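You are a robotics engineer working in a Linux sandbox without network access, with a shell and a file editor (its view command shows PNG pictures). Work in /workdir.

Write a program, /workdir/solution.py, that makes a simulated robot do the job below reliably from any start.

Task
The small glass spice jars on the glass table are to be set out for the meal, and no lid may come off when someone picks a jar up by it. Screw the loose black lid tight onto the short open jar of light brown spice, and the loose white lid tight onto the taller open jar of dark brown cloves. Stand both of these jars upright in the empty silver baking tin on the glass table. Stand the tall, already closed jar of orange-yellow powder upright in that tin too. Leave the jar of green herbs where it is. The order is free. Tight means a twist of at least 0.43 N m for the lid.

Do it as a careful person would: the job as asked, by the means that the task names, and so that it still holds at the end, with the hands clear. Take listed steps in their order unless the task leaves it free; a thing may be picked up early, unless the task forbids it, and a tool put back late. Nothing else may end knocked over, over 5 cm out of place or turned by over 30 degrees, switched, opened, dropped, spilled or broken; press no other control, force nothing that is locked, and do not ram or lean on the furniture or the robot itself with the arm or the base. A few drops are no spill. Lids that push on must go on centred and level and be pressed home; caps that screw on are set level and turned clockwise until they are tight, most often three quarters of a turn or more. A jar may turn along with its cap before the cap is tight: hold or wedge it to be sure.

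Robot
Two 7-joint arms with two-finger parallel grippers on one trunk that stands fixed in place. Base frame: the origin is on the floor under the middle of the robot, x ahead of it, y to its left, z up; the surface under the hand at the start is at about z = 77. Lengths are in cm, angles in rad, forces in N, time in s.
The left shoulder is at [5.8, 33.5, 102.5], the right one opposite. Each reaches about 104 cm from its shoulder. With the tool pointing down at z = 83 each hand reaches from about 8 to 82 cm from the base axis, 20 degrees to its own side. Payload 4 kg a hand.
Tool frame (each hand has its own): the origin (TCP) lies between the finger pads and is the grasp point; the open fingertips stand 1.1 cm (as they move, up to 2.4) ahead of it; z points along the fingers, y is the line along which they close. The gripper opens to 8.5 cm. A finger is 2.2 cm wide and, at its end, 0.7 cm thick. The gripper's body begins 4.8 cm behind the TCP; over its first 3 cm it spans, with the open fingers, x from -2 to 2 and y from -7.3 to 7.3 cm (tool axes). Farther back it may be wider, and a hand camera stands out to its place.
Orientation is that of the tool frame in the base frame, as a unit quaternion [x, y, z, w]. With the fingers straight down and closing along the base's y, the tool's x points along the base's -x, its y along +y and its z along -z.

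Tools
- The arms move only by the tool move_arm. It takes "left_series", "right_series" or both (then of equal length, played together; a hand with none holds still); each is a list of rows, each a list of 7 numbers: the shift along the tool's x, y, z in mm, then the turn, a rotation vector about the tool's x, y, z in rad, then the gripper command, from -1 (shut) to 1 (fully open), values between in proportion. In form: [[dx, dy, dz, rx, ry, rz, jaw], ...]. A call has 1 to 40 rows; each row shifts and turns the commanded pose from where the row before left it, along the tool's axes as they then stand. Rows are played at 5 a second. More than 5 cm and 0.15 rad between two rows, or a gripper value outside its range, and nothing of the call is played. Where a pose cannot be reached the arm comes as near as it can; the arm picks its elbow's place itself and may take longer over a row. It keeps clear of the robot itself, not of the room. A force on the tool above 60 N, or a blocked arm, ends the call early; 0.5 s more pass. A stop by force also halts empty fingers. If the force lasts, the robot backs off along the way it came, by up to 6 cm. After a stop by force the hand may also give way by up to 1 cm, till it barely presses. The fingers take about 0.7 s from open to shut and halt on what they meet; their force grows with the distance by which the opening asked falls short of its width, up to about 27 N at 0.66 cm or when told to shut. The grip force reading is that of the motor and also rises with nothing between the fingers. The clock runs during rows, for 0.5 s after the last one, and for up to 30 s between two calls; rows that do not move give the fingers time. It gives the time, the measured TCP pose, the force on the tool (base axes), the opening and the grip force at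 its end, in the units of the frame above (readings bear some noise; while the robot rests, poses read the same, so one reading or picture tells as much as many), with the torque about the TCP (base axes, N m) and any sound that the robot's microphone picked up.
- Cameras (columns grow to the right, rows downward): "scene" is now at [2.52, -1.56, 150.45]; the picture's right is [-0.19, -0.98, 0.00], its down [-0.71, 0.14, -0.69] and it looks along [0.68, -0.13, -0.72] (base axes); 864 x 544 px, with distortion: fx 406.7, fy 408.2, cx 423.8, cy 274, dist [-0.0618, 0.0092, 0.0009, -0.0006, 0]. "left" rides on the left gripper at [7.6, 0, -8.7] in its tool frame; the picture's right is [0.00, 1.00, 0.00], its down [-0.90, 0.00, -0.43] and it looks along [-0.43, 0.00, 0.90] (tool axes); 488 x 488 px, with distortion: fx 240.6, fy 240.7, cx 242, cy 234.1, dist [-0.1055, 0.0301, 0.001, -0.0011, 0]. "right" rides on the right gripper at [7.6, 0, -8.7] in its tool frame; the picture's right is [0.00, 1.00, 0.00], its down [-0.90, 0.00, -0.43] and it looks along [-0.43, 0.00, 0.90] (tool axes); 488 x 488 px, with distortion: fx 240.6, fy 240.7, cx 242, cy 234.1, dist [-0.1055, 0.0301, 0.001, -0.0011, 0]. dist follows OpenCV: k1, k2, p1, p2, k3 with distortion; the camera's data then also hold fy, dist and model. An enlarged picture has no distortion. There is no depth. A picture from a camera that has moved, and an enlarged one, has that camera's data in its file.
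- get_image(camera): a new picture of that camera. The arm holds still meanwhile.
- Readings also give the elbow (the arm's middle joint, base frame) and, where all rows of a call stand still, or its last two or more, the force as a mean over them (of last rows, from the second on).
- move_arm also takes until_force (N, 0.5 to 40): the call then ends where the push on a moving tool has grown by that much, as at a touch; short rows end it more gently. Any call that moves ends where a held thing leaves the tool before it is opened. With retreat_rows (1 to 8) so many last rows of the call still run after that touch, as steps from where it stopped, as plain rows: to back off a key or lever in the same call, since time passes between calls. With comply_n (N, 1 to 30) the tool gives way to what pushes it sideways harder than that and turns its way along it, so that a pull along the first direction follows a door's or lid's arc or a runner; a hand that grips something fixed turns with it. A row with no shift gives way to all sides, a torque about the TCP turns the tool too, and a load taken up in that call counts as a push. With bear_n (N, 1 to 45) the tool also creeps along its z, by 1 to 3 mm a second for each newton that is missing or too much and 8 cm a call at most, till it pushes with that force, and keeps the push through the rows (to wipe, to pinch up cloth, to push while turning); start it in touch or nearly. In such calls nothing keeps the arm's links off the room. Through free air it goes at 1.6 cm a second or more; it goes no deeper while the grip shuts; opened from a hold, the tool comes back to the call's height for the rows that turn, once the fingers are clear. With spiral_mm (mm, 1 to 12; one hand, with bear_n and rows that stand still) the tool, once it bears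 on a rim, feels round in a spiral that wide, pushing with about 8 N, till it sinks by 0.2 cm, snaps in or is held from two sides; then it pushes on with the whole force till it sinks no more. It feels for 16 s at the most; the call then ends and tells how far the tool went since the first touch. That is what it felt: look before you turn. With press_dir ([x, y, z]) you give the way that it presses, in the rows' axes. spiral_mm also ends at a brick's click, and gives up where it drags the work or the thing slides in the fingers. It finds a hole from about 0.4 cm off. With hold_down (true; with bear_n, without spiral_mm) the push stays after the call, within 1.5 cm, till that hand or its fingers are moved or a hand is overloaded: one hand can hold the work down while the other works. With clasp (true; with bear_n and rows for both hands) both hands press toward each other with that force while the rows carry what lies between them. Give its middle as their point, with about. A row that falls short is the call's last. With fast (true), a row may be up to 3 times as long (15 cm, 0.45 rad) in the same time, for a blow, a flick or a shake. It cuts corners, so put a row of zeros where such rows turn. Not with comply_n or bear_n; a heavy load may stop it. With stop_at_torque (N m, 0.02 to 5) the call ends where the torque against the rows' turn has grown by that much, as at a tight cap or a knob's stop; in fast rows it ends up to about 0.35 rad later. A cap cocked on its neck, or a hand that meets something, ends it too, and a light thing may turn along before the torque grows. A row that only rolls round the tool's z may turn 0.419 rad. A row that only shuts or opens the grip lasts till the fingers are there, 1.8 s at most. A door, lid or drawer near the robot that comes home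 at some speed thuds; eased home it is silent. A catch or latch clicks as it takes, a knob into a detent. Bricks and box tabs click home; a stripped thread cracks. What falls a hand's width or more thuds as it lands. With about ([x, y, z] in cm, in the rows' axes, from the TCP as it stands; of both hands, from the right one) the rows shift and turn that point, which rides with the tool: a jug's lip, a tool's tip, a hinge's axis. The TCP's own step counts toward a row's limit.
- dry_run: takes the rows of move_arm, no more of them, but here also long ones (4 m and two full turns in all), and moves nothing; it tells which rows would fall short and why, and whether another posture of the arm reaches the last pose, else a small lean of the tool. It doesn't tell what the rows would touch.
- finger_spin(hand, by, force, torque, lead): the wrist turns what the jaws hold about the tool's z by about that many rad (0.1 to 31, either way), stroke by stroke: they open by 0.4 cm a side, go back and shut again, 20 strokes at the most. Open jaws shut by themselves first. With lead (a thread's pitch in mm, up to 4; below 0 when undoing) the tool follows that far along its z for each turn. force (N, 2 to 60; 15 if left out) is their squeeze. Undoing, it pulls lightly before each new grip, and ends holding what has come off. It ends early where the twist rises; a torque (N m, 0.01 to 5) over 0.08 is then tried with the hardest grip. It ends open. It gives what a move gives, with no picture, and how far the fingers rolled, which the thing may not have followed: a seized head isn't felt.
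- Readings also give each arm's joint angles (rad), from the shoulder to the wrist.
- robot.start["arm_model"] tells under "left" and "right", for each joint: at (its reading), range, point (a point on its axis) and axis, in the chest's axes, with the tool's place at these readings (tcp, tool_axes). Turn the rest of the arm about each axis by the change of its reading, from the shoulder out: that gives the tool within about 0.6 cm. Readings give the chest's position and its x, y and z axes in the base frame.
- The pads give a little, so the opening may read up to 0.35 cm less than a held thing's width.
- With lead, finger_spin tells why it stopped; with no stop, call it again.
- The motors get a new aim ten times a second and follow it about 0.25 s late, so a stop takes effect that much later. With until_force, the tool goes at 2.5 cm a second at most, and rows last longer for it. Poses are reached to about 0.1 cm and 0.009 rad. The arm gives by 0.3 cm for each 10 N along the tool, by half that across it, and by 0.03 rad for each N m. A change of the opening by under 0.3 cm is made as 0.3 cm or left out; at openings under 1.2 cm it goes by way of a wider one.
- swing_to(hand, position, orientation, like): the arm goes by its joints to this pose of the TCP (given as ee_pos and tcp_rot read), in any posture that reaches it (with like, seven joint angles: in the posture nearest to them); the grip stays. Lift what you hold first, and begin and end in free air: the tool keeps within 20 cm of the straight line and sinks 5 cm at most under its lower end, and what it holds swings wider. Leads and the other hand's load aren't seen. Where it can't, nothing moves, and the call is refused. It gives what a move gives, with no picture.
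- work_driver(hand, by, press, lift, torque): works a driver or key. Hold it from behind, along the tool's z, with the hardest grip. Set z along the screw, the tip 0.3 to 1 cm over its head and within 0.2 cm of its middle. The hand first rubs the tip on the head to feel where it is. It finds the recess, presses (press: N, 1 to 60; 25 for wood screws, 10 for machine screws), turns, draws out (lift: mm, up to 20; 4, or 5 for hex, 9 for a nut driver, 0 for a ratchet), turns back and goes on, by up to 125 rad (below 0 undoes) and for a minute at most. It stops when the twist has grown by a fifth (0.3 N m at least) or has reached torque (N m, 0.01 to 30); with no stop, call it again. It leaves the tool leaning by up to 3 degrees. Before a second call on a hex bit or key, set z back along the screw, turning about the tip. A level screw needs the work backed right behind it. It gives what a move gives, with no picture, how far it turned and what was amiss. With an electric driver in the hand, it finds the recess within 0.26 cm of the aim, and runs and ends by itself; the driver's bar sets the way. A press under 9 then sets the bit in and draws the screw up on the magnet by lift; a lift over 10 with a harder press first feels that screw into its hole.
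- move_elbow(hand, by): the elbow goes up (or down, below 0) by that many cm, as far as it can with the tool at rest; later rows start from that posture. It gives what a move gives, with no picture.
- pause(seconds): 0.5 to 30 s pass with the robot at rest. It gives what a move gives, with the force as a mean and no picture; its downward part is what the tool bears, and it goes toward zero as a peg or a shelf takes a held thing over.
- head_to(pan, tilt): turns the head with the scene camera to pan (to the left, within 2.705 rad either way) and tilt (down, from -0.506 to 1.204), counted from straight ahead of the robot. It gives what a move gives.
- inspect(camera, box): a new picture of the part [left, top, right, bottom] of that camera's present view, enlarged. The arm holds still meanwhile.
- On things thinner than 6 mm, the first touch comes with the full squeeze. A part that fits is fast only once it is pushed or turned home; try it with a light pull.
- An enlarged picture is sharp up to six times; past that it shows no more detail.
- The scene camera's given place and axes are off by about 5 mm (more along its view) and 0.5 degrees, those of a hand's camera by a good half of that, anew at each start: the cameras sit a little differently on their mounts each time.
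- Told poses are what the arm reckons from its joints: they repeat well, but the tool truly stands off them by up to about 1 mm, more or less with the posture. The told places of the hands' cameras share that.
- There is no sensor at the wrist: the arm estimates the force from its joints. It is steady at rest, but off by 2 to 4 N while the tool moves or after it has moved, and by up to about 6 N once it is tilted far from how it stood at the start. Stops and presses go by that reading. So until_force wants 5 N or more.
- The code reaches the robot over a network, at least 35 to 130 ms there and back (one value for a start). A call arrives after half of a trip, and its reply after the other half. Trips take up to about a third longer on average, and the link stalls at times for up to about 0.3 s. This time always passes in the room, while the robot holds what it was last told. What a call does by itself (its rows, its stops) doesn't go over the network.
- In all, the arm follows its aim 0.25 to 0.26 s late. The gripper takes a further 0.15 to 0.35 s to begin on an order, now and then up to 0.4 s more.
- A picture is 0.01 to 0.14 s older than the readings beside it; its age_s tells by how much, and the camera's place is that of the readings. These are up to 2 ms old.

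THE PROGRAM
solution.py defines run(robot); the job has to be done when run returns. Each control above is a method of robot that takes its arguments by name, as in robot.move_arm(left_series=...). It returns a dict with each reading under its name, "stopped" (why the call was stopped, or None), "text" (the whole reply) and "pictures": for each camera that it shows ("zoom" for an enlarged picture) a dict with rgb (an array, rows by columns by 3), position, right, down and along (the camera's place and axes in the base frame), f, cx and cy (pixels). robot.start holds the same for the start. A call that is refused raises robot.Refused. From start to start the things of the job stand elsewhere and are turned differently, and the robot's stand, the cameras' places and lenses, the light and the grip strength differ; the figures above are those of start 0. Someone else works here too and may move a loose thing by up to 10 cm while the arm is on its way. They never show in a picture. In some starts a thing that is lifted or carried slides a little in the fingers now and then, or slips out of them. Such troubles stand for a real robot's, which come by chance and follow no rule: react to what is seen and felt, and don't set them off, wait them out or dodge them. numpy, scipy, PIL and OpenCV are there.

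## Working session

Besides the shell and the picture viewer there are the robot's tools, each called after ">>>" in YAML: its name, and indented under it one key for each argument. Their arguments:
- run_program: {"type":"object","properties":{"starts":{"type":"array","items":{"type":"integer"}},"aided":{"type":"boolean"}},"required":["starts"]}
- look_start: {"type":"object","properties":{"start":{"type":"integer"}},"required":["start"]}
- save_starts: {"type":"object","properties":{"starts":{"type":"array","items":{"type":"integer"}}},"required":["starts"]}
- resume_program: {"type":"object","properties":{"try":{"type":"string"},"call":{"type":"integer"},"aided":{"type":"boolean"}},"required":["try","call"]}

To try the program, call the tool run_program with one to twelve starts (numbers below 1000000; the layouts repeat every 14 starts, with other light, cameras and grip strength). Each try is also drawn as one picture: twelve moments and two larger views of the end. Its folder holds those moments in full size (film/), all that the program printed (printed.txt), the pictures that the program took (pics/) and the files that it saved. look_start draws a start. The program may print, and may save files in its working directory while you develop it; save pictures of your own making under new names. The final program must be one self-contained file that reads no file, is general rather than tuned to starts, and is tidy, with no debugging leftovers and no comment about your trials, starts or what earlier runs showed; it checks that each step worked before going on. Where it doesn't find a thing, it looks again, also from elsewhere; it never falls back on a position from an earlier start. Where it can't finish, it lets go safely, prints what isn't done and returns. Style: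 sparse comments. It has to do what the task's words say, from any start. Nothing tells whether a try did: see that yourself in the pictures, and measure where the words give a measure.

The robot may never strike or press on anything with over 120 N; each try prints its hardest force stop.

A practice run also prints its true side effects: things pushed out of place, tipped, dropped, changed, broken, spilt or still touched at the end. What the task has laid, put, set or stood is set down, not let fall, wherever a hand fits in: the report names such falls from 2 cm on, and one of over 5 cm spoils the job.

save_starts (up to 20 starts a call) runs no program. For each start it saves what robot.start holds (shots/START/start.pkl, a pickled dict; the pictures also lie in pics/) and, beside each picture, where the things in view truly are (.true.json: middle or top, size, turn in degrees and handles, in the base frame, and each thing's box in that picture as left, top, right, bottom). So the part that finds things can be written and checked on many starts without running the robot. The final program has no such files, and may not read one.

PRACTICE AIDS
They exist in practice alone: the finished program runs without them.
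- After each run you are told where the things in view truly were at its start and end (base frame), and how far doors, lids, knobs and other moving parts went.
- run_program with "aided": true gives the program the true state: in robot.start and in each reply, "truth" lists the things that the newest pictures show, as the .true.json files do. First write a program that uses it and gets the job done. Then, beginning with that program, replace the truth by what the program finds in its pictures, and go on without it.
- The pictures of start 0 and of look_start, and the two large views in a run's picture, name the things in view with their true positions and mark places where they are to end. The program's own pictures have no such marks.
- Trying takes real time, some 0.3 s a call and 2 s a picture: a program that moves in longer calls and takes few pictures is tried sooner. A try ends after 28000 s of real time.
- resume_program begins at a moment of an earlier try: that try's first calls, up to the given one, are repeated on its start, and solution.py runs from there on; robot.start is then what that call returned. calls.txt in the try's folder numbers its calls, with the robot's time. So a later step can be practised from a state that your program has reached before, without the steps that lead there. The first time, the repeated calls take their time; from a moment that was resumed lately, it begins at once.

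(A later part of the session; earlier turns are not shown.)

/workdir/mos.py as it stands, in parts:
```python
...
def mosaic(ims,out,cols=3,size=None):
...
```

```bash
cd /workdir && ls runs/009_start0 runs/009_start0/pics | head -120; cut -c1-330 runs/009_start0/log.txt | sed -n 1,140p
```

```text
runs/009_start0:
calls.txt
film
film.png
log.txt
pics
printed.txt
solution.py

runs/009_start0/pics:
000_left.json
000_left.png
000_right.json
000_right.png
000_scene.json
000_scene.png
005_left.json
005_left.png
006_right.json
006_right.png
008_scene.json
008_scene.png
009_zoom.json
009_zoom.png
014_left.json
014_left.png
026_left.json
026_left.png
029_left.json
029_left.png
032_left.json
032_left.png
036_left.json
036_left.png
039_left.json
039_left.png
053_right.json
053_right.png
111_left.json
111_left.png
122_left.json
122_left.png
126_right.json
126_right.png
137_right.json
137_right.png
140_right.json
140_right.png
151_right.json
151_right.png
155_left.json
155_left.png
161_left.json
161_left.png
162_right.json
162_right.png
164_scene.json
164_scene.png
165_zoom.json
165_zoom.png
168_left.json
168_left.png
175_left.json
175_left.png
176_right.json
176_right.png
178_scene.json
178_scene.png
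179_zoom.json
179_zoom.png
182_left.json
182_left.png
188_left.json
188_left.png
189_right.json
189_right.png
192_scene.json
192_scene.png
193_zoom.json
193_zoom.png
1 move_arm [survey>move] t1.3 l p[42.77, 16.85, 109.94] az180.0 ln0.0 F[0.0, 0.0, 0.0] Tz-0.05/0.0 g8.5/0.1 
2 move_arm [survey>move] t2.0 r p[43.74, -14.15, 108.51] az180.0 ln0.0 F[-0.1, 0.0, -0.1] Tz-0.01/0.0 g8.5/0.1 
3 move_arm [survey>move_together] t5.6 l p[57.02, 29.01, 109.98] az-90.0 ln35.2 F[-0.2, -1.0, -2.8] Tz0.07/0.21 g8.5/0.0 t5.6 r p[58.03, -28.02, 109.94] az89.8 ln32.1 F[0.6, 2.1, -1.5] Tz0.07/0.21 g8.5/0.1 
4 get_image [survey>look] cumin[67.0,-9.3,80.4] bakin[74.2,10.6,78.5] clove[49.9,9.8,81.6] turme[55.2,-6.7,82.6] lid[63.6,-21.2,77.6] lid[43.8,-1.4,77.6]
5 get_image [survey>look] cumin[67.0,-9.3,80.4] bakin[74.2,10.6,78.5] clove[49.9,9.8,81.6] turme[55.2,-6.7,82.6] lid[63.6,-21.2,77.6] lid[43.8,-1.4,77.6]
6 head_to [survey>overview] cumin[67.0,-9.3,80.4] bakin[74.2,10.6,78.5] clove[49.9,9.8,81.6] turme[55.2,-6.7,82.6] lid[63.6,-21.2,77.6] lid[43.8,-1.4,77.6]
7 get_image [survey>overview] cumin[67.0,-9.3,80.4] bakin[74.2,10.6,78.5] clove[49.9,9.8,81.6] turme[55.2,-6.7,82.6] lid[63.6,-21.2,77.6] lid[43.8,-1.4,77.6]
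8 inspect [survey>overview] cumin[67.0,-9.3,80.4] bakin[74.2,10.6,78.5] clove[49.9,9.8,81.6] turme[55.2,-6.7,82.6] lid[63.6,-21.2,77.6] lid[43.8,-1.4,77.6]
    search_tin  (Tin(xy=array([74. , 10.4]), yaw=np.float64(2.356194490192345)), 0.6253653168678284)
    search white lid (array([43.68, -1.66]), 0.9689742724100748)
    search black lid (array([ 63.42, -21.4 ]), 0.8965999285380045)
    search jar of cloves (array([49.7,  9.4]), 0.9451855023701986)
    search jar of light brown spice (array([66.64, -9.64]), 0.8147136370340983)
    search jar of orange-yellow powder (array([55.02, -6.98]), 0.8925063610076904)
    search jar of herbs (array([90.16, -8.8 ]), 0.8455479939778646)
9 move_arm [stow>transfer>park>move] t13.7 r p[42.0, -42.09, 108.06] az60.3 ln0.1 F[1.5, 1.7, -0.2] Tz0.11/-0.04 g8.5/0.0 
10 dry_run [stow>transfer>can_follow] every row is in reach
11 move_arm [stow>transfer>travel>move] t17.0 l p[54.87, -6.99, 96.4] az-39.4 ln0.4 F[-2.5, -1.1, -1.6] Tz-0.1/-0.07 g8.5/0.1 
12 get_image [stow>transfer>spot>look] cumin[67.0,-9.3,80.4] bakin[74.2,10.6,78.5] clove[49.9,9.8,81.6] turme[55.2,-6.7,82.6] lid[43.8,-1.4,77.6] lid[63.6,-21.2,77.6] orega[90.5,-8.5,81.1]
    search jar of orange-yellow powder (array([55.24, -7.04]), 0.9557597041130066)
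    pinpoint jar of orange-yellow powder (array([55.21, -7.08]), 0.9704362869262695)
13 move_arm [stow>transfer>take>set_gap] t18.2 l p[54.98, -6.97, 96.35] az-39.4 ln0.2 F[-2.0, -0.4, -1.4] Tz0.0/-0.06 g8.03/0.0 
14 move_arm [stow>transfer>take>move] t23.4 l p[55.08, -7.08, 85.9] az-39.4 ln0.2 F[-0.5, 0.5, -0.5] Tz0.06/-0.06 g8.03/0.1 until_force=9.0
15 move_arm [stow>transfer>take>move] t24.8 l p[55.17, -7.06, 84.95] az-39.4 ln0.2 F[-1.8, -0.1, -1.0] Tz0.05/-0.06 g8.03/0.0 
16 move_arm [stow>transfer>take>grip>set_gap] t26.6 l p[55.15, -7.04, 84.99] az-39.4 ln0.2 F[-1.4, 0.2, 0.9] Tz0.08/-0.06 g5.15/26.0 
17 move_arm [stow>transfer>move] t31.6 l p[68.22, 16.09, 89.13] az-15.5 ln0.3 F[-1.2, -0.2, -2.9] Tz-0.04/-0.06 g5.15/26.6 
18 move_arm [stow>leave>touch] t35.5 l p[68.33, 16.03, 85.39] az-15.5 ln0.3 F[-2.2, -1.2, -2.1] Tz0.05/-0.06 g5.15/26.7 until_force=6.0 || stopped in row 17 (left hand): the force on the tool changed by as much as was asked
19 move_arm [stow>leave>set_gap] t36.9 l p[68.34, 16.03, 85.41] az-15.5 ln0.3 F[-2.1, -1.2, -0.2] Tz0.07/-0.06 g8.0/0.0 
20 move_arm [stow>leave>move] t39.0 l p[68.3, 16.19, 96.5] az-15.6 ln0.3 F[-1.6, 0.8, -1.2] Tz-0.04/-0.06 g8.0/0.0 
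21 get_image [stow>leave>spot>look] cumin[67.0,-9.3,80.4] bakin[74.2,10.6,78.5] clove[49.9,9.8,81.6] turme[68.2,16.1,83.0] lid[43.8,-1.4,77.6] orega[90.5,-8.5,81.1] lid[63.6,-21.2,77.6]
    search jar of orange-yellow powder (array([68.14, 15.72]), 0.9680332541465759)
    pinpoint jar of orange-yellow powder (array([68.15, 15.75]), 0.969848918914795)
22 move_arm [close>centre_on>travel>move] t42.6 l p[49.6, 9.52, 96.5] az-110.1 ln0.2 F[-0.7, 0.3, -1.7] Tz0.03/-0.08 g8.0/0.0 
23 get_image [close>centre_on>spot>look] cumin[67.0,-9.3,80.4] bakin[74.2,10.6,78.5] clove[49.9,9.8,81.6] turme[68.2,16.1,83.0] lid[43.8,-1.4,77.6] lid[63.6,-21.2,77.6]
    search jar of cloves (array([49.5 ,  9.76]), 0.9348613619804382)
    pinpoint jar of cloves (array([49.55,  9.76]), 1.0)
24 move_arm [close>centre_on>travel>move] t48.7 l p[49.6, 9.53, 96.48] az70.0 ln0.3 F[-0.6, 0.3, -1.0] Tz-0.08/-0.07 g8.0/0.0 
25 get_image [close>centre_on>spot>look] cumin[67.0,-9.3,80.4] bakin[74.2,10.6,78.5] clove[49.9,9.8,81.6] turme[68.2,16.1,83.0] lid[43.8,-1.4,77.6] lid[63.6,-21.2,77.6]
    search jar of cloves (array([50.34,  9.76]), 0.9506044387817383)
    pinpoint jar of cloves (array([50.39,  9.76]), 1.0)
26 move_arm [close>fetch_lid>centre_on>travel>move] t57.4 l p[43.77, -1.15, 96.52] az147.3 ln0.4 F[-0.1, -0.3, -1.3] Tz-0.01/-0.02 g8.0/0.0 
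27 move_arm [close>fetch_lid>centre_on>travel>move] t58.3 l p[43.62, -1.52, 96.51] az136.8 ln0.3 F[-1.6, -0.2, -2.2] Tz0.07/-0.02 g8.0/0.1 
28 get_image [close>fetch_lid>centre_on>spot>look] cumin[67.0,-9.3,80.4] bakin[74.2,10.6,78.5] clove[49.9,9.8,81.6] turme[68.2,16.1,83.0] lid[43.8,-1.4,77.6] lid[63.6,-21.2,77.6]
    search white lid (array([44.04, -1.02]), 0.9792045950889587)
    pinpoint white lid (array([44.02, -0.97]), 1.0)
29 move_arm [close>fetch_lid>centre_on>travel>move] t64.4 l p[43.56, -1.6, 96.5] az-43.0 ln0.0 F[-1.3, -0.9, -0.7] Tz-0.02/-0.04 g8.0/0.1 
30 get_image [close>fetch_lid>centre_on>spot>look] cumin[67.0,-9.3,80.4] bakin[74.2,10.6,78.5] clove[49.9,9.8,81.6] turme[68.2,16.1,83.0] lid[43.8,-1.4,77.6] lid[63.6,-21.2,77.6]
    search white lid (array([43.76, -1.72]), 0.9801656603813171)
    pinpoint white lid (array([43.82, -1.77]), 1.0)
31 move_arm [close>fetch_lid>take>set_gap] t65.7 l p[43.56, -1.56, 96.49] az-42.9 ln0.0 F[-1.8, 0.1, -0.6] Tz-0.11/-0.03 g6.98/0.0 
32 move_arm [close>fetch_lid>take>move] t73.0 l p[43.78, -1.36, 80.44] az-42.9 ln0.0 F[-1.1, -1.8, -0.2] Tz0.16/-0.04 g6.98/0.0 until_force=9.0
33 move_arm [close>fetch_lid>take>settle] t73.8 l p[43.99, -1.35, 80.39] az-42.9 ln0.0 F[-1.5, -1.6, 0.1] Tz0.06/-0.04 g6.98/0.1 
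34 move_arm [close>fetch_lid>take>settle] t74.5 l p[43.86, -1.37, 80.39] az-42.9 ln0.0 F[-1.2, -1.5, 0.0] Tz0.12/-0.03 g6.98/0.0 
35 move_arm [close>fetch_lid>take>move] t75.9 l p[43.9, -1.39, 79.41] az-42.9 ln0.0 F[-2.0, -0.7, 0.5] Tz-0.04/-0.04 g6.98/0.1 
36 move_arm [close>fetch_lid>take>grip>set_gap] t77.6 l p[43.91, -1.4, 79.45] az-42.9 ln0.0 F[-1.9, -0.7, 0.6] Tz-0.05/-0.04 g4.37/26.4 
37 move_arm [close>fetch_lid>move] t84.3 l p[51.99, 15.38, 90.13] az69.9 ln0.4 F[-0.3, 0.3, -1.1] Tz0.0/-0.04 g4.37/27.1 
38 move_arm [close>hold>set_gap] t85.1 r p[42.0, -42.05, 108.07] az60.5 ln0.0 F[1.5, 1.6, -0.7] Tz0.0/-0.04 g8.5/0.1 
39 move_arm [close>hold>move] t89.8 r p[45.0, -3.03, 93.87] az70.8 ln75.9 F[1.7, 0.6, -3.3] Tz-0.01/0.18 g8.5/0.1 
40 move_arm [close>hold>move] t91.9 r p[46.98, 2.69, 89.95] az70.6 ln76.0 F[1.6, 3.4, -1.1] Tz-0.15/0.05 g8.5/0.0 
41 get_image [close>hold>spot>look] cumin[67.0,-9.3,80.4] bakin[74.2,10.6,78.5] clove[49.9,9.8,81.6] turme[68.2,16.1,83.0] lid[52.0,15.4,88.4] lid[63.6,-21.2,77.6]
    search jar of cloves (array([49.91,  9.98]), 0.7385662198066711)
    pinpoint jar of cloves (array([49.86, 10.01]), 0.8624683856964112)
42 move_arm [close>hold>move] t94.1 r p[46.95, 2.62, 81.87] az70.6 ln76.1 F[0.9, 2.9, -1.5] Tz-0.14/0.04 g8.5/0.0 
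43 move_arm [close>hold>move] t97.6 r p[48.88, 8.14, 80.48] az70.6 ln76.0 F[1.2, 1.1, -0.4] Tz-0.16/0.11 g8.5/0.0 until_force=9.0
44 move_arm [close>hold>settle] t99.2 r p[49.4, 8.17, 80.28] az70.5 ln76.2 F[1.6, 2.1, -1.0] Tz-0.14/0.1 g8.5/0.0 
45 move_arm [close>hold>move] t100.5 r p[49.68, 9.0, 80.09] az70.6 ln75.7 F[0.6, -0.7, 1.2] Tz-0.15/0.12 g8.5/0.0 
46 move_arm [close>hold>grip>set_gap] t102.5 r p[49.66, 9.07, 80.11] az70.2 ln75.7 F[1.0, 4.4, 3.5] Tz0.0/0.05 g5.15/26.4 
47 move_arm [close>seat>move] t104.9 l p[49.94, 9.78, 89.23] az110.1 ln0.2 F[-2.4, -2.2, -0.2] Tz-0.09/0.15 g4.37/27.4 
48 move_arm [close>seat] t122.9 l p[50.24, 9.33, 87.97] az110.4 ln0.8 F[-0.6, 4.7, 5.2] Tz-0.03/-0.03 g4.37/26.3 bear_n=10.0 spiral_mm=6.0 || the left tool went since the first touch: [0.3, -0.45, -0.01]
49 move_arm [close>tighten>regrip>set_gap] t124.9 l p[50.16, 9.44, 87.98] az110.4 ln0.8 F[-2.1, -0.4, -0.9] Tz-0.06/0.1 g5.85/0.1 
50 move_arm [close>tighten>regrip>move] t125.9 l p[49.9, 9.39, 87.52] az109.9 ln0.6 F[-1.2, -0.4, -0.1] Tz0.07/-0.05 g5.85/0.1 
51 move_arm [close>tighten>regrip>settle] t126.7 l p[49.95, 9.82, 87.81] az109.9 ln0.6 F[-0.4, -0.8, -0.2] Tz0.01/0.24 g5.85/0.1 
52 move_arm [close>tighten>regrip>grip>set_gap] t128.5 l p[49.98, 9.83, 87.86] az109.9 ln0.6 F[-0.4, 0.1, -0.8] Tz0.01/0.09 g4.37/27.0 
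53 move_arm [close>tighten] t131.5 l p[50.09, 9.83, 87.71] az29.9 ln0.8 F[1.5, 3.7, 6.2] Tz0.2/-0.16 g4.37/26.1 bear_n=7.0 stop_at_torque=0.45
54 move_arm [close>tighten>regrip>set_gap] t133.5 l p[50.04, 9.84, 87.74] az29.9 ln0.9 F[0.6, 0.4, -0.8] Tz0.0/0.08 g5.85/0.2 
55 move_arm [close>tighten>regrip>move] t136.4 l p[49.87, 9.8, 87.24] az109.9 ln0.9 F[-2.6, -0.4, -1.3] Tz-0.05/-0.2 g5.85/0.2 
56 move_arm [close>tighten>regrip>settle] t137.2 l p[50.06, 9.74, 87.92] az109.8 ln0.9 F[-0.9, -1.8, -1.7] Tz-0.05/0.0 g5.85/0.1 
57 move_arm [close>tighten>regrip>settle] t138.0 l p[49.92, 9.78, 87.78] az109.8 ln0.9 F[-0.7, -1.6, -0.7] Tz-0.03/0.06 g5.85/0.0 
58 move_arm [close>tighten>regrip>grip>set_gap] t140.0 l p[49.96, 9.82, 87.81] az109.8 ln1.0 F[-1.2, -0.5, 0.7] Tz-0.04/0.01 g4.33/26.8 
59 move_arm [close>tighten] t142.9 l p[49.96, 9.76, 87.72] az30.0 ln0.9 F[0.6, 0.9, 4.9] Tz-0.07/0.08 g4.33/26.1 bear_n=7.0 stop_at_torque=0.45
60 move_arm [close>tighten>regrip>set_gap] t144.6 l p[50.0, 9.78, 87.73] az29.9 ln1.1 F[1.0, -0.5, -0.4] Tz-0.1/0.18 g5.85/0.0 
61 move_arm [close>tighten>regrip>move] t147.6 l p[49.88, 9.73, 87.42] az109.8 ln0.7 F[-0.7, 1.7, -1.4] Tz0.04/0.03 g5.85/0.1 
62 move_arm [close>tighten>regrip>settle] t148.5 l p[49.99, 9.84, 87.77] az109.8 ln0.7 F[0.0, 0.8, -1.4] Tz-0.02/-0.22 g5.85/0.0 
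63 move_arm [close>tighten>regrip>settle] t149.2 l p[50.0, 9.75, 87.79] az109.7 ln0.7 F[0.1, 0.2, -1.2] Tz-0.09/-0.2 g5.85/0.1 
64 move_arm [close>tighten>regrip>grip>set_gap] t150.9 l p[50.03, 9.72, 87.8] az109.7 ln0.7 F[-1.8, 0.4, 1.1] Tz-0.06/0.16 g4.37/27.1 
65 move_arm [close>tighten] t154.3 l p[49.96, 9.71, 87.71] az30.2 ln0.7 F[-5.0, -0.2, 5.9] Tz0.23/-0.38 g4.37/26.6 bear_n=7.0 stop_at_torque=0.45
66 move_arm [close>tighten>regrip>set_gap] t155.9 l p[49.96, 9.73, 87.72] az30.4 ln0.8 F[-2.7, 0.0, -0.2] Tz0.13/0.24 g5.89/0.0 
67 move_arm [close>tighten>regrip>move] t158.9 l p[49.96, 9.75, 87.39] az109.8 ln0.8 F[-1.1, -0.4, -1.8] Tz-0.05/0.03 g5.89/0.1 
68 move_arm [close>tighten>regrip>settle] t159.6 l p[50.04, 9.77, 87.82] az109.7 ln0.8 F[-0.5, -0.7, -1.7] Tz0.02/0.1 g5.89/0.1 
69 move_arm [close>tighten>regrip>grip>set_gap] t161.5 l p[50.01, 9.73, 87.83] az109.8 ln0.9 F[-2.3, -0.9, -0.2] Tz0.01/-0.08 g4.37/26.9 
70 move_arm [close>tighten] t162.7 l p[49.98, 9.68, 87.81] az101.1 ln0.9 F[-3.0, -1.4, -0.5] Tz-0.13/0.33 g4.37/26.3 bear_n=7.0 stop_at_torque=0.45 || stopped in row 3 (left hand): the torque grew by the amount asked
71 move_arm [close>tighten>regrip>set_gap] t163.8 l p[50.07, 9.69, 87.81] az101.6 ln0.9 F[-1.8, -1.4, -1.2] Tz0.04/0.11 g5.77/0.0 
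72 move_arm [close>tighten>regrip>move] t165.0 l p[50.01, 9.72, 87.81] az110.4 ln0.1 F[-2.3, 0.1, -2.2] Tz-0.04/0.05 g5.77/0.0 
73 move_arm [close>tighten>regrip>grip>set_gap] t166.7 l p[50.0, 9.72, 87.83] az110.7 ln0.2 F[-2.0, -0.1, -2.1] Tz-0.12/0.09 g4.37/26.5 
74 pause [close>tighten] t167.7 l p[50.0, 9.72, 87.83] az110.7 ln0.2 F[-2.1, -0.1, -2.2] Tz-0.11/0.09 g4.37/26.7 t167.7 r p[49.75, 9.01, 80.11] az69.6 ln75.8 F[1.7, 2.3, -0.5] Tz-0.11/0.09 g4.99/22.7 seconds=0.5
75 move_arm [close>tighten] t168.5 l p[50.01, 9.72, 87.83] az108.4 ln0.1 F[-1.6, -0.7, -1.4] Tz0.62/-0.32 g4.37/26.2 
76 move_arm [close>tighten] t169.3 l p[50.02, 9.72, 87.82] az105.6 ln0.2 F[-0.8, -0.5, -1.5] Tz0.58/-0.38 g4.37/26.7 
77 move_arm [close>tighten] t170.0 l p[50.03, 9.72, 87.82] az102.9 ln0.2 F[-0.4, -0.8, -1.9] Tz0.6/-0.46 g4.37/26.9 
78 move_arm [close>tighten] t170.8 l p[50.03, 9.73, 87.82] az99.8 ln0.1 F[-0.6, -1.1, -1.6] Tz0.74/-0.54 g4.37/26.5 
79 move_arm [close>tighten] t171.6 l p[50.03, 9.72, 87.82] az96.9 ln0.1 F[-0.6, -1.3, -1.4] Tz0.79/-0.56 g4.37/26.4 
80 move_arm [close>tighten] t172.3 l p[50.03, 9.71, 87.81] az94.1 ln0.2 F[-0.5, -0.8, -1.2] Tz0.8/-0.66 g4.37/27.0 
81 move_arm [close>let_go>set_gap] t173.5 l p[50.05, 9.75, 87.81] az92.6 ln0.2 F[0.0, -0.3, -1.1] Tz-0.01/0.12 g7.1/0.1 
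82 move_arm [close>let_go] t175.1 l p[50.03, 9.76, 96.55] az92.6 ln0.2 F[-1.2, -0.3, -1.3] Tz-0.03/0.14 g7.1/0.1 
83 move_arm [close>let_go>set_gap] t176.4 r p[49.74, 9.02, 80.11] az69.6 ln75.8 F[2.1, 2.8, -0.1] Tz-0.05/0.11 g8.5/0.0 
84 move_arm [close>let_go] t178.2 r p[47.37, 2.65, 81.79] az69.6 ln75.7 F[2.8, 4.0, -1.7] Tz-0.05/0.16 g8.5/0.0 
85 move_arm [close>let_go] t180.2 r p[47.47, 2.73, 96.52] az69.7 ln75.8 F[-1.2, 2.5, -2.6] Tz-0.07/-0.27 g8.5/0.1 
86 move_arm [close>let_go>park>move] t183.8 r p[41.82, -41.88, 108.15] az59.7 ln0.1 F[0.6, 2.1, -0.2] Tz-0.1/0.03 g8.5/0.0 
87 dry_run [stow>transfer>can_follow] every row is in reach
88 move_arm [stow>transfer>travel>move] t188.3 l p[49.98, 9.73, 96.57] az-27.9 ln30.3 F[-0.8, -0.6, 0.3] Tz-0.06/0.01 g7.1/0.0 
89 get_image [stow>transfer>spot>look] cumin[67.0,-9.3,80.4] bakin[74.2,10.6,78.5] clove[50.0,9.8,81.6] turme[68.2,16.1,83.0] lid[50.0,9.8,85.9] lid[63.6,-21.2,77.6]
    search jar of cloves (array([50.05,  9.42]), 0.9769972562789917)
    pinpoint jar of cloves (array([50.  ,  9.41]), 1.0)
90 move_arm [stow>transfer>take>set_gap] t189.5 l p[49.98, 9.76, 96.53] az-27.8 ln30.4 F[-0.7, -0.2, 0.4] Tz-0.05/0.0 g8.07/0.0 
91 move_arm [stow>transfer>take>move] t195.3 l p[49.99, 9.52, 84.49] az-27.8 ln30.4 F[-2.3, -0.8, -0.4] Tz0.03/0.04 g8.07/0.1 until_force=9.0
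92 move_arm [stow>transfer>take>move] t196.7 l p[49.98, 9.49, 83.53] az-27.8 ln30.4 F[-1.3, 0.1, -1.1] Tz-0.13/0.04 g8.07/0.0 
93 move_arm [stow>transfer>take>grip>set_gap] t198.5 l p[49.94, 9.49, 83.56] az-27.8 ln30.4 F[-1.2, -0.1, -1.3] Tz-0.07/0.04 g5.11/26.3 
94 move_arm [stow>transfer>move] t203.6 l p[79.61, 5.14, 87.73] az-20.6 ln30.3 F[-2.3, -0.6, -2.4] Tz0.01/-0.01 g5.11/27.0 
95 move_arm [stow>leave>touch] t207.6 l p[79.77, 5.04, 83.94] az-20.8 ln30.4 F[-0.5, -0.6, 0.7] Tz-0.14/-0.03 g5.11/27.0 until_force=6.0 || stopped in row 17 (left hand): the force on the tool changed by as much as was asked
96 move_arm [stow>leave>set_gap] t208.9 l p[79.69, 5.07, 83.95] az-20.7 ln29.9 F[-0.5, -0.3, 0.4] Tz-0.08/-0.03 g8.07/0.1 
97 move_arm [stow>leave>move] t210.9 l p[79.7, 4.76, 96.53] az-21.3 ln29.3 F[-1.6, -1.1, -0.6] Tz-0.15/-0.03 g8.07/0.2 
98 get_image [stow>leave>spot>look] cumin[67.0,-9.3,80.4] bakin[74.2,10.6,78.5] clove[79.5,5.2,82.0] turme[68.2,16.1,83.0] lid[79.5,5.2,86.3] orega[90.5,-8.5,81.1] lid[63.6,-21.2,77.6]
    search jar of cloves (array([79.46,  4.82]), 0.9744418263435364)
    pinpoint jar of cloves (array([79.54,  4.81]), 0.997798490524292)
99 move_arm [close>find_station>relocate>transfer>park>move] t215.1 l p[42.03, 40.09, 108.25] az-60.1 ln0.4 F[-0.3, -0.3, -1.5] Tz0.05/-0.12 g8.07/0.1 
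100 dry_run [close>find_station>relocate>transfer>can_follow] every row is in reach
101 move_arm [close>find_station>relocate>transfer>travel>move] t218.4 r p[66.59, -9.67, 96.53] az21.2 ln0.3 F[1.1, 0.8, -0.8] Tz0.03/0.05 g8.5/0.2 
102 get_image [close>find_station>relocate>transfer>spot>look] cumin[67.0,-9.3,80.4] bakin[74.2,10.6,78.5] clove[79.5,5.2,82.0] turme[68.2,16.1,83.0] lid[79.5,5.2,86.3] lid[63.6,-21.2,77.6] orega[90.5,-8.5,81.1]
    search jar of light brown spice (array([67.  , -9.14]), 0.8801853656768799)
    pinpoint jar of light brown spice (array([67.03, -9.12]), 0.9814716815948487)
103 move_arm [close>find_station>relocate>transfer>take>set_gap] t219.4 r p[66.6, -9.59, 96.56] az21.3 ln0.1 F[0.5, 1.1, -1.1] Tz0.03/0.06 g8.03/0.0 
104 move_arm [close>find_station>relocate>transfer>take>move] t226.3 r p[66.99, -9.17, 81.69] az21.3 ln0.1 F[0.6, 1.1, -0.2] Tz0.01/-0.05 g8.03/0.1 until_force=9.0
105 move_arm [close>find_station>relocate>transfer>take>move] t227.6 r p[67.05, -9.19, 80.69] az21.3 ln0.1 F[2.0, 0.6, 1.2] Tz0.04/0.03 g8.03/0.0 
106 move_arm [close>find_station>relocate>transfer>take>grip>set_gap] t229.5 r p[67.03, -9.18, 80.75] az21.3 lnnan F[2.3, 0.5, 2.7] Tz0.02/0.03 g5.15/27.2 
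107 move_arm [close>find_station>relocate>transfer>move] t232.2 r p[60.06, -2.01, 82.93] az30.0 ln0.2 F[1.5, 0.5, -0.3] Tz0.03/0.02 g5.15/26.8 
108 move_arm [close>find_station>relocate>leave>touch] t235.0 r p[60.07, -2.06, 80.77] az30.0 ln0.1 F[0.8, 1.4, -0.3] Tz-0.02/0.07 g5.15/26.7 until_force=6.0 || stopped in row 11 (right hand): the force on the tool changed by as much as was asked
109 move_arm [close>find_station>relocate>leave>set_gap] t236.3 r p[60.07, -1.97, 80.74] az30.0 ln0.2 F[1.4, 1.5, -0.5] Tz-0.02/0.09 g8.0/0.0 
110 move_arm [close>find_station>relocate>leave>move] t238.6 r p[59.92, -1.97, 96.5] az30.4 ln0.1 F[1.9, 1.3, -2.6] Tz0.0/0.02 g8.0/0.0 
111 get_image [close>find_station>relocate>leave>spot>look] cumin[60.0,-2.0,80.4] bakin[74.2,10.6,78.5] clove[79.5,5.2,82.0] turme[68.2,16.1,83.0] lid[79.5,5.2,86.3] lid[63.6,-21.2,77.6] orega[90.5,-8.5,81.1]
    search jar of light brown spice (array([59.94, -1.92]), 0.8925822377204895)
    pinpoint jar of light brown spice (array([59.98, -1.89]), 0.9843038082122803)
```

```bash
cd /workdir && cut -c1-230 runs/009_start0/log.txt | sed -n 141,260p
```

```text
112 dry_run [close>find_station>relocate>transfer>can_follow] every row is in reach
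113 move_arm [close>find_station>relocate>transfer>travel>move] t241.0 r p[63.38, -21.38, 96.49] az11.9 ln0.4 F[2.3, 2.4, -1.4] Tz-0.05/0.07 g8.0/0.1 
114 get_image [close>find_station>relocate>transfer>spot>look] cumin[60.0,-2.0,80.4] bakin[74.2,10.6,78.5] clove[79.5,5.2,82.0] turme[68.2,16.1,83.0] lid[63.6,-21.2,77.6] lid[79.5,5.2,86.3] orega[90.5,-8.5,81.1]
    search black lid (array([ 63.64, -21.18]), 0.887837290763855)
    pinpoint black lid (array([ 63.71, -21.14]), 0.7936532258987428)
115 move_arm [close>find_station>relocate>transfer>take>set_gap] t242.2 r p[63.39, -21.36, 96.5] az11.9 ln0.3 F[2.4, 2.4, -1.4] Tz-0.04/0.07 g6.98/0.0 
116 move_arm [close>find_station>relocate>transfer>take>move] t249.6 r p[63.6, -20.97, 80.4] az11.9 ln0.3 F[0.4, 1.2, 0.2] Tz-0.05/0.11 g6.98/0.1 until_force=9.0
117 move_arm [close>find_station>relocate>transfer>take>settle] t250.4 r p[63.73, -21.19, 80.42] az11.9 ln0.3 F[0.3, 1.1, 0.0] Tz-0.04/0.08 g6.98/0.1 
118 move_arm [close>find_station>relocate>transfer>take>move] t251.7 r p[63.73, -21.16, 79.43] az11.9 ln0.1 F[0.6, 1.4, 0.3] Tz-0.06/0.13 g6.98/0.0 
119 move_arm [close>find_station>relocate>transfer>take>grip>set_gap] t253.6 r p[63.74, -21.16, 79.44] az11.9 ln0.2 F[0.7, 1.6, 0.4] Tz-0.06/0.13 g4.37/26.7 
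120 move_arm [close>find_station>relocate>transfer>move] t257.0 r p[49.98, -9.98, 81.6] az28.2 ln0.1 F[1.2, -0.4, -0.6] Tz-0.04/-0.04 g4.37/26.4 
121 move_arm [close>find_station>relocate>leave>touch] t259.6 r p[50.03, -10.01, 79.44] az28.2 ln0.1 F[1.3, 2.7, 0.4] Tz-0.03/0.13 g4.37/27.3 until_force=6.0 || stopped in row 10 (right hand): the force on the tool changed by as m
122 move_arm [close>find_station>relocate>leave>set_gap] t260.8 r p[50.03, -10.01, 79.44] az28.2 ln0.1 F[1.2, 2.9, -0.1] Tz-0.02/0.12 g7.1/0.2 
123 move_arm [close>find_station>relocate>leave>move] t263.1 r p[50.0, -10.04, 96.53] az28.2 ln0.1 F[0.8, 1.0, -3.0] Tz-0.06/-0.03 g7.1/0.0 
124 get_image [close>find_station>relocate>leave>spot>look] cumin[60.0,-2.0,80.4] bakin[74.2,10.6,78.5] clove[79.5,5.2,82.0] turme[68.2,16.1,83.0] lid[49.9,-10.0,77.6] lid[79.5,5.2,86.3] orega[90.5,-8.5,81.1]
    search black lid (array([49.94, -9.92]), 0.8840669989585876)
    pinpoint black lid (array([49.97, -9.88]), 0.7023274421691894)
125 move_arm [close>centre_on>travel>park>move] t266.2 r p[41.91, -42.05, 108.06] az59.7 ln0.3 F[1.5, 2.9, -0.9] Tz0.04/-0.01 g7.1/0.1 
126 move_arm [close>centre_on>travel>move] t269.7 l p[59.8, -1.89, 96.56] az-116.2 ln0.5 F[-1.7, -0.3, -1.4] Tz-0.01/0.04 g8.07/0.1 
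127 get_image [close>centre_on>spot>look] cumin[60.0,-2.0,80.4] bakin[74.2,10.6,78.5] clove[79.5,5.2,82.0] turme[68.2,16.1,83.0] lid[49.9,-10.0,77.6] lid[79.5,5.2,86.3] orega[90.5,-8.5,81.1]
    search jar of light brown spice (array([59.64, -1.95]), 0.4840790331363678)
!!! the jar of light brown spice is not where it was
128 move_arm [let_go] t270.5 l p[59.8, -1.84, 96.59] az-116.2 ln0.4 F[-1.7, -0.2, -1.5] Tz-0.03/0.04 g8.07/0.0 
129 move_arm [let_go] t271.3 r p[41.94, -42.02, 108.05] az59.7 ln0.2 F[1.4, 2.5, -0.9] Tz-0.02/0.04 g7.1/0.1 
130 move_arm [survey>move] t272.1 l p[59.8, -1.84, 96.58] az-116.2 ln0.4 F[-1.7, -0.2, -1.5] Tz-0.02/0.04 g8.07/0.1 
131 move_arm [survey>move] t272.8 r p[41.94, -42.02, 108.05] az59.7 ln0.2 F[1.4, 2.5, -0.8] Tz-0.01/0.04 g7.1/0.1 
132 move_arm [survey>move_together] t275.4 l p[57.03, 29.0, 110.16] az-90.2 ln34.8 F[-0.6, 0.7, -2.1] Tz0.09/0.28 g8.07/0.0 t275.4 r p[58.03, -28.02, 109.97] az89.7 ln31.9 F[1.5, 1.6, -0.6] Tz0.09/0.28 g7.1/0.0 
133 get_image [survey>look] cumin[60.0,-2.0,80.4] bakin[74.2,10.6,78.5] clove[79.5,5.2,82.0] turme[68.2,16.1,83.0] lid[49.9,-10.0,77.6] lid[79.5,5.2,86.3]
134 get_image [survey>look] cumin[60.0,-2.0,80.4] bakin[74.2,10.6,78.5] clove[79.5,5.2,82.0] turme[68.2,16.1,83.0] lid[49.9,-10.0,77.6] lid[79.5,5.2,86.3]
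135 head_to [survey>overview] cumin[60.0,-2.0,80.4] bakin[74.2,10.6,78.5] clove[79.5,5.2,82.0] turme[68.2,16.1,83.0] lid[49.9,-10.0,77.6] lid[79.5,5.2,86.3]
136 get_image [survey>overview] cumin[60.0,-2.0,80.4] bakin[74.2,10.6,78.5] clove[79.5,5.2,82.0] turme[68.2,16.1,83.0] lid[49.9,-10.0,77.6] lid[79.5,5.2,86.3]
137 inspect [survey>overview] cumin[60.0,-2.0,80.4] bakin[74.2,10.6,78.5] clove[79.5,5.2,82.0] turme[68.2,16.1,83.0] lid[49.9,-10.0,77.6] lid[79.5,5.2,86.3]
    search_tin  (Tin(xy=array([74. , 10.4]), yaw=np.float64(2.356194490192345)), 0.5110844969749451)
    search black lid (array([ 49.7 , -10.34]), 0.7368401686350504)
    search jar of cloves (array([79.24,  5.06]), 0.8083980878194174)
    search jar of light brown spice (array([59.78, -2.36]), 0.709296464920044)
    search jar of orange-yellow powder (array([68.04, 15.98]), 0.9814697106679281)
    search jar of herbs (array([90.02, -8.8 ]), 0.8212699890136719)
138 move_arm [close>centre_on>travel>park>move] t283.4 r p[41.98, -42.09, 108.0] az60.3 ln0.3 F[1.2, 0.7, -1.1] Tz0.03/0.1 g7.1/0.1 
139 move_arm [close>centre_on>travel>move] t286.4 l p[59.76, -2.41, 96.55] az-116.0 ln0.3 F[-0.5, 0.0, -0.2] Tz-0.09/0.07 g8.07/0.0 
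140 get_image [close>centre_on>spot>look] cumin[60.0,-2.0,80.4] bakin[74.2,10.6,78.5] clove[79.5,5.2,82.0] turme[68.2,16.1,83.0] lid[49.9,-10.0,77.6] lid[79.5,5.2,86.3] orega[90.5,-8.5,81.1]
    search jar of light brown spice (array([59.72, -2.  ]), 0.5102012753486633)
!!! the jar of light brown spice is not where it was
141 move_arm [let_go] t287.2 l p[59.75, -2.4, 96.55] az-116.0 ln0.3 F[-0.5, 0.0, -0.2] Tz-0.1/0.07 g8.07/0.0 
142 move_arm [let_go] t288.0 r p[42.02, -42.06, 107.99] az60.3 ln0.3 F[1.6, 1.6, -1.1] Tz-0.09/0.08 g7.1/0.1 
143 move_arm [survey>move] t288.7 l p[59.75, -2.4, 96.55] az-116.0 ln0.3 F[-0.5, 0.0, -0.2] Tz-0.11/0.07 g8.07/0.1 
144 move_arm [survey>move] t289.5 r p[42.02, -42.06, 107.99] az60.3 ln0.3 F[1.5, 1.6, -0.9] Tz-0.08/0.07 g7.1/0.1 
145 move_arm [survey>move_together] t292.3 l p[57.03, 28.97, 109.99] az-89.8 ln35.2 F[-1.0, 0.5, -0.8] Tz0.11/0.01 g8.07/0.1 t292.3 r p[57.97, -28.04, 110.02] az90.2 ln32.2 F[1.2, -0.1, -1.1] Tz0.11/0.01 g7.06/0.0 
146 get_image [survey>look] cumin[60.0,-2.0,80.4] bakin[74.2,10.6,78.5] clove[79.5,5.2,82.0] turme[68.2,16.1,83.0] lid[49.9,-10.0,77.6] lid[79.5,5.2,86.3]
147 get_image [survey>look] cumin[60.0,-2.0,80.4] bakin[74.2,10.6,78.5] clove[79.5,5.2,82.0] turme[68.2,16.1,83.0] lid[49.9,-10.0,77.6] lid[79.5,5.2,86.3]
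148 head_to [survey>overview] cumin[60.0,-2.0,80.4] bakin[74.2,10.6,78.5] clove[79.5,5.2,82.0] turme[68.2,16.1,83.0] lid[49.9,-10.0,77.6] lid[79.5,5.2,86.3]
149 get_image [survey>overview] cumin[60.0,-2.0,80.4] bakin[74.2,10.6,78.5] clove[79.5,5.2,82.0] turme[68.2,16.1,83.0] lid[49.9,-10.0,77.6] lid[79.5,5.2,86.3]
150 inspect [survey>overview] cumin[60.0,-2.0,80.4] bakin[74.2,10.6,78.5] clove[79.5,5.2,82.0] turme[68.2,16.1,83.0] lid[49.9,-10.0,77.6] lid[79.5,5.2,86.3]
    search_tin  (Tin(xy=array([74. , 10.4]), yaw=np.float64(2.356194490192345)), 0.4982587993144989)
    search black lid (array([ 49.84, -10.48]), 0.7792793909708658)
    search jar of cloves (array([79.52,  4.78]), 0.8933664957682291)
    search jar of light brown spice (array([59.78, -2.36]), 0.7218498388926188)
    search jar of orange-yellow powder (array([68.18, 15.84]), 0.9809719721476237)
    search jar of herbs (array([90.3, -8.8]), 0.8502310911814371)
151 move_arm [close>centre_on>travel>park>move] t300.4 r p[42.02, -42.0, 108.06] az60.1 ln0.2 F[0.6, 3.0, -1.7] Tz0.07/-0.04 g7.1/0.1 
152 move_arm [close>centre_on>travel>move] t303.2 l p[59.64, -2.29, 96.45] az-116.2 ln0.4 F[-1.7, 0.5, -1.6] Tz-0.12/-0.18 g8.07/0.0 
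153 get_image [close>centre_on>spot>look] cumin[60.0,-2.0,80.4] bakin[74.2,10.6,78.5] clove[79.5,5.2,82.0] turme[68.2,16.1,83.0] lid[49.9,-10.0,77.6] lid[79.5,5.2,86.3] orega[90.5,-8.5,81.1]
    search jar of light brown spice (array([59.72, -2.  ]), 0.4350001811981201)
!!! the jar of light brown spice is not where it was
154 move_arm [let_go] t304.1 l p[59.65, -2.28, 96.44] az-116.1 ln0.2 F[-1.5, 0.4, -2.0] Tz0.05/-0.18 g8.07/0.0 
155 move_arm [let_go] t304.8 r p[42.01, -41.98, 108.1] az60.1 ln0.2 F[0.4, 1.8, -1.6] Tz0.03/-0.18 g7.1/0.1 
156 move_arm [survey>move] t305.6 l p[59.65, -2.28, 96.45] az-116.1 ln0.2 F[-1.6, 0.5, -2.1] Tz0.04/-0.18 g8.07/0.0 
157 move_arm [survey>move] t306.4 r p[42.01, -41.98, 108.1] az60.1 ln0.2 F[0.3, 1.9, -1.6] Tz0.04/-0.18 g7.1/0.0 
158 move_arm [survey>move_together] t308.9 l p[57.0, 29.06, 110.06] az-90.2 ln34.9 F[-1.5, -1.3, -2.5] Tz0.24/0.11 g8.07/0.0 t308.9 r p[58.01, -27.99, 109.96] az89.9 ln31.7 F[2.4, 1.6, -1.2] Tz0.24/0.11 g7.1/0.0 
159 get_image [survey>look] cumin[60.0,-2.0,80.4] bakin[74.2,10.6,78.5] clove[79.5,5.2,82.0] turme[68.2,16.1,83.0] lid[49.9,-10.0,77.6] lid[79.5,5.2,86.3]
160 get_image [survey>look] cumin[60.0,-2.0,80.4] bakin[74.2,10.6,78.5] clove[79.5,5.2,82.0] turme[68.2,16.1,83.0] lid[49.9,-10.0,77.6] lid[79.5,5.2,86.3]
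161 head_to [survey>overview] cumin[60.0,-2.0,80.4] bakin[74.2,10.6,78.5] clove[79.5,5.2,82.0] turme[68.2,16.1,83.0] lid[49.9,-10.0,77.6] lid[79.5,5.2,86.3]
162 get_image [survey>overview] cumin[60.0,-2.0,80.4] bakin[74.2,10.6,78.5] clove[79.5,5.2,82.0] turme[68.2,16.1,83.0] lid[49.9,-10.0,77.6] lid[79.5,5.2,86.3]
163 inspect [survey>overview] cumin[60.0,-2.0,80.4] bakin[74.2,10.6,78.5] clove[79.5,5.2,82.0] turme[68.2,16.1,83.0] lid[49.9,-10.0,77.6] lid[79.5,5.2,86.3]
    search_tin  (Tin(xy=array([74. , 10.4]), yaw=np.float64(2.356194490192345)), 0.508952260017395)
    search black lid (array([ 49.7 , -10.34]), 0.769107977549235)
    search jar of cloves (array([79.38,  4.78]), 0.8929171562194824)
    search jar of light brown spice (array([59.78, -2.36]), 0.7068069775899252)
    search jar of orange-yellow powder (array([68.04, 15.98]), 0.9784869352976481)
    search jar of herbs (array([90.16, -8.8 ]), 0.8515348434448242)
```

```bash
cd /workdir && python3 mos.py /tmp/m.png 3 488 runs/009_start0/pics/155_left.png runs/009_start0/pics/140_right.png runs/009_start0/pics/168_left.png; cat mos.py camlib.py crop.py | head -80
```

```text
import cv2,sys,numpy as np
def mosaic(ims,out,cols=3,size=None):
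    ims=[cv2.imread(i) if isinstance(i,str) else i for i in ims]
    if size: ims=[cv2.resize(i,(int(i.shape[1]*size/i.shape[0]),size),interpolation=cv2.INTER_AREA if size<i.shape[0] else cv2.INTER_CUBIC) for i in ims]
    H=max(i.shape[0] for i in ims);W=max(i.shape[1] for i in ims)
    rows=(len(ims)+cols-1)//cols
    M=np.zeros((rows*H,cols*W,3),np.uint8)
    for k,i in enumerate(ims):
        r,c=divmod(k,cols); M[r*H:r*H+i.shape[0],c*W:c*W+i.shape[1]]=i
    cv2.imwrite(out,M)
if __name__=='__main__':
    mosaic(sys.argv[4:],sys.argv[1],int(sys.argv[2]),int(sys.argv[3]) or None)
import json,cv2,numpy as np
def load(path):
    c=json.load(open(path.replace('.png','.json'))); c['rgb']=cv2.imread(path)[:,:,::-1].copy()
    for k in ('position','right','down','along','dist'):
        if k in c: c[k]=np.array(c[k],float)
    return c
def ray(c,u,v):
    K=np.array([[c['f'],0,c['cx']],[0,c.get('fy',c['f']),c['cy']],[0,0,1]])
    x,y=cv2.undistortPoints(np.array([[[u,v]]],float),K,c.get('dist',np.zeros(5)))[0,0]
    d=x*c['right']+y*c['down']+c['along']; return c['position'],d/np.linalg.norm(d)
def tri(*rays):
    A=sum(np.eye(3)-np.outer(d,d) for p,d in rays); b=sum((np.eye(3)-np.outer(d,d))@p for p,d in rays)
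    X=np.linalg.solve(A,b); return X.round(1),[round(float(np.linalg.norm(np.cross(X-p,d))),2) for p,d in rays]
def onz(c,u,v,z):
    p,d=ray(c,u,v); return (p+d*(z-p[2])/d[2]).round(2)
from evalp import *
from mos import mosaic
ims=[]
for s in (1,13,3,4,9,5):
    d=pickle.load(open(f'runs/008_start{s}/data.pkl','rb'));T=truth(d)
    for x in d:
        if (x['tag']=='survey' and x['cam']!='left') or x['tag']=='cumin jar':
            v=mk(x); xs,ys=grid_over(around(T['cumin jar'],5),0.055)
            g=np.stack(np.meshgrid(xs,ys,[82.55],indexing='ij'),-1)[:,:,0]
            im=cv2.remap(x['pic']['rgb'][:,:,::-1].copy(),v.project(g),None,cv2.INTER_CUBIC)
            im=(255*(im/255.)**0.7).astype('u1')
            cv2.putText(im,'%d %.2f'%(s,outline_score(v,things()['cumin jar'],around(T['cumin jar'],1.2),0.14)[0].max()),(3,14),0,.5,(0,255,0))
            ims.append(im)
mosaic(ims,'pics/a.png',6)
```

View /tmp/m.png

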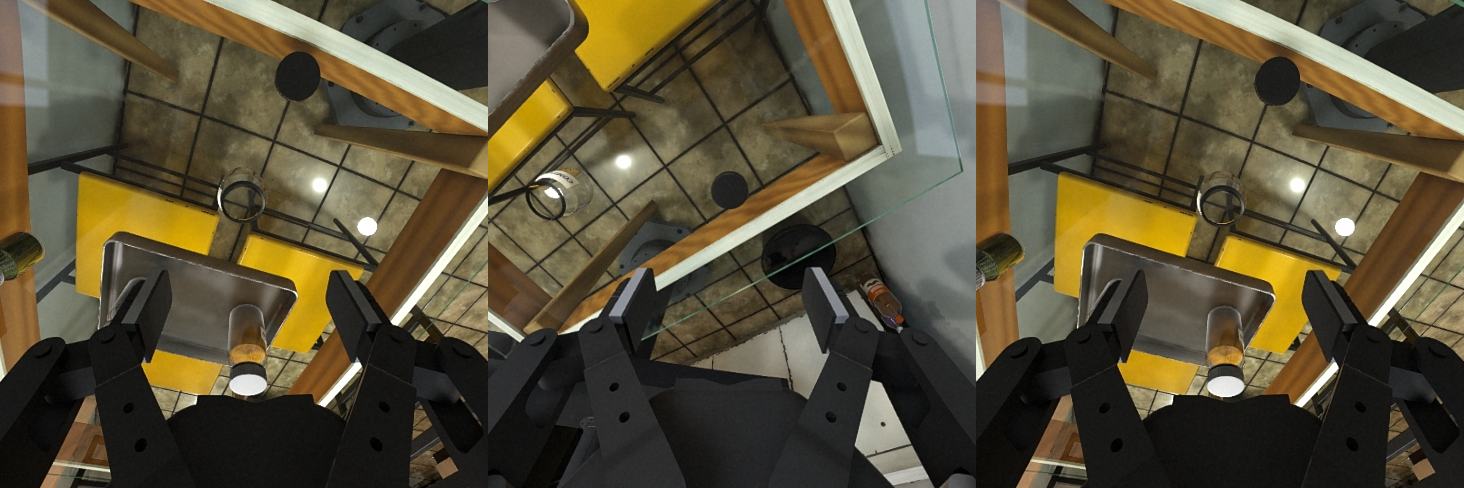

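```bash
cd /workdir && cat evalp.py && python3 - <<'E'
import cv2
from mos import mosaic
ims=[]
for f in ('155_left','168_left','182_left'):
    im=cv2.imread(f'runs/009_start0/pics/{f}.png')[155:245,197:287]
    ims.append(cv2.resize(im,None,fx=5,fy=5,interpolation=cv2.INTER_CUBIC))
mosaic(ims,'/tmp/m.png',3)
E
```

```text
import pickle,glob,time,sys
src=''.join(open(f'dev/{f}.py').read() for f in ('p0_head','p1_see','p2_shape'))
exec(src)
np.set_printoptions(precision=2,suppress=True)
def things(): return {'turmeric jar':Thing('turmeric jar',11.2,0,'orange'),'cloves jar':Thing('cloves jar',9.2,1,'brown',is_open=True),'cumin jar':Thing('cumin jar',6.8,-1,is_open=True),'white':Thing('white',1.3,1,is_lid=True),'black':Thing('black',1.3,-1,is_lid=True),'oregano jar':Thing('oregano jar',8.2,0,'green')}
def mk(x):
    v=View(x['pic'],1.8 if x['cam']=='scene' else 0.5)
    if x['cam']!='scene':
        s=x['state'];h=x['cam'];R=Rotation.from_quat(s[h+'_tcp_rot']).as_matrix()
        for part in gripper_parts(s[h+'_finger_gap']): v.hide(part@R.T+s[h+'_ee_pos'])
    return v
def truth(d):
    T={}
    for x in d:
        for t in x['truth']: T[t['name'] if t['name']!='lid' else ('white' if t['centre'][0]<57 else 'black')]=np.array(t['centre'][:2])
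    return T
if __name__=='__main__':
  for f in sorted(glob.glob('runs/008_*/data.pkl')):
    d=pickle.load(open(f,'rb'));T=truth(d);t0=time.time()
    views=[mk(x) for x in d if x['tag']=='survey']
    out=[]
    if 's' in sys.argv[1]:
      for n,t in things().items():
        xy,sc=search(views,t,AREA); _,sc2=search(views,t,AREA,[T[n]])
        out.append('%s %.1f %.2f/%.2f'%(n[:5],dist(xy,T[n]),sc,sc2))
    if 't' in sys.argv[1]:
      tin,sc=search_tin(views,AREA); out.append('tin %s %.0f %.2f'%(tin.xy-T['baking tin'],np.degrees(tin.yaw),sc))
    if 'p' in sys.argv[1]:
      for n,t in things().items():
        res=[]
        for x in d:
            if x['tag']==n:
                v=mk(x); c,s0=search([v],t,around(T[n],12)); _,s1=search([v],t,around(T[n],12),[T[n]]); xy,sc=pinpoint(v,t,c); res.append((xy-T[n],s0,s1,sc))
        if res: out.append('%s %s '%(n[:5],np.mean([r[0] for r in res],0))+' '.join('%.2f/%.2f/%.2f'%r[1:] for r in res))
    print(f[9:-9],'%.1fs'%(time.time()-t0),' | '.join(out),flush=True)
```

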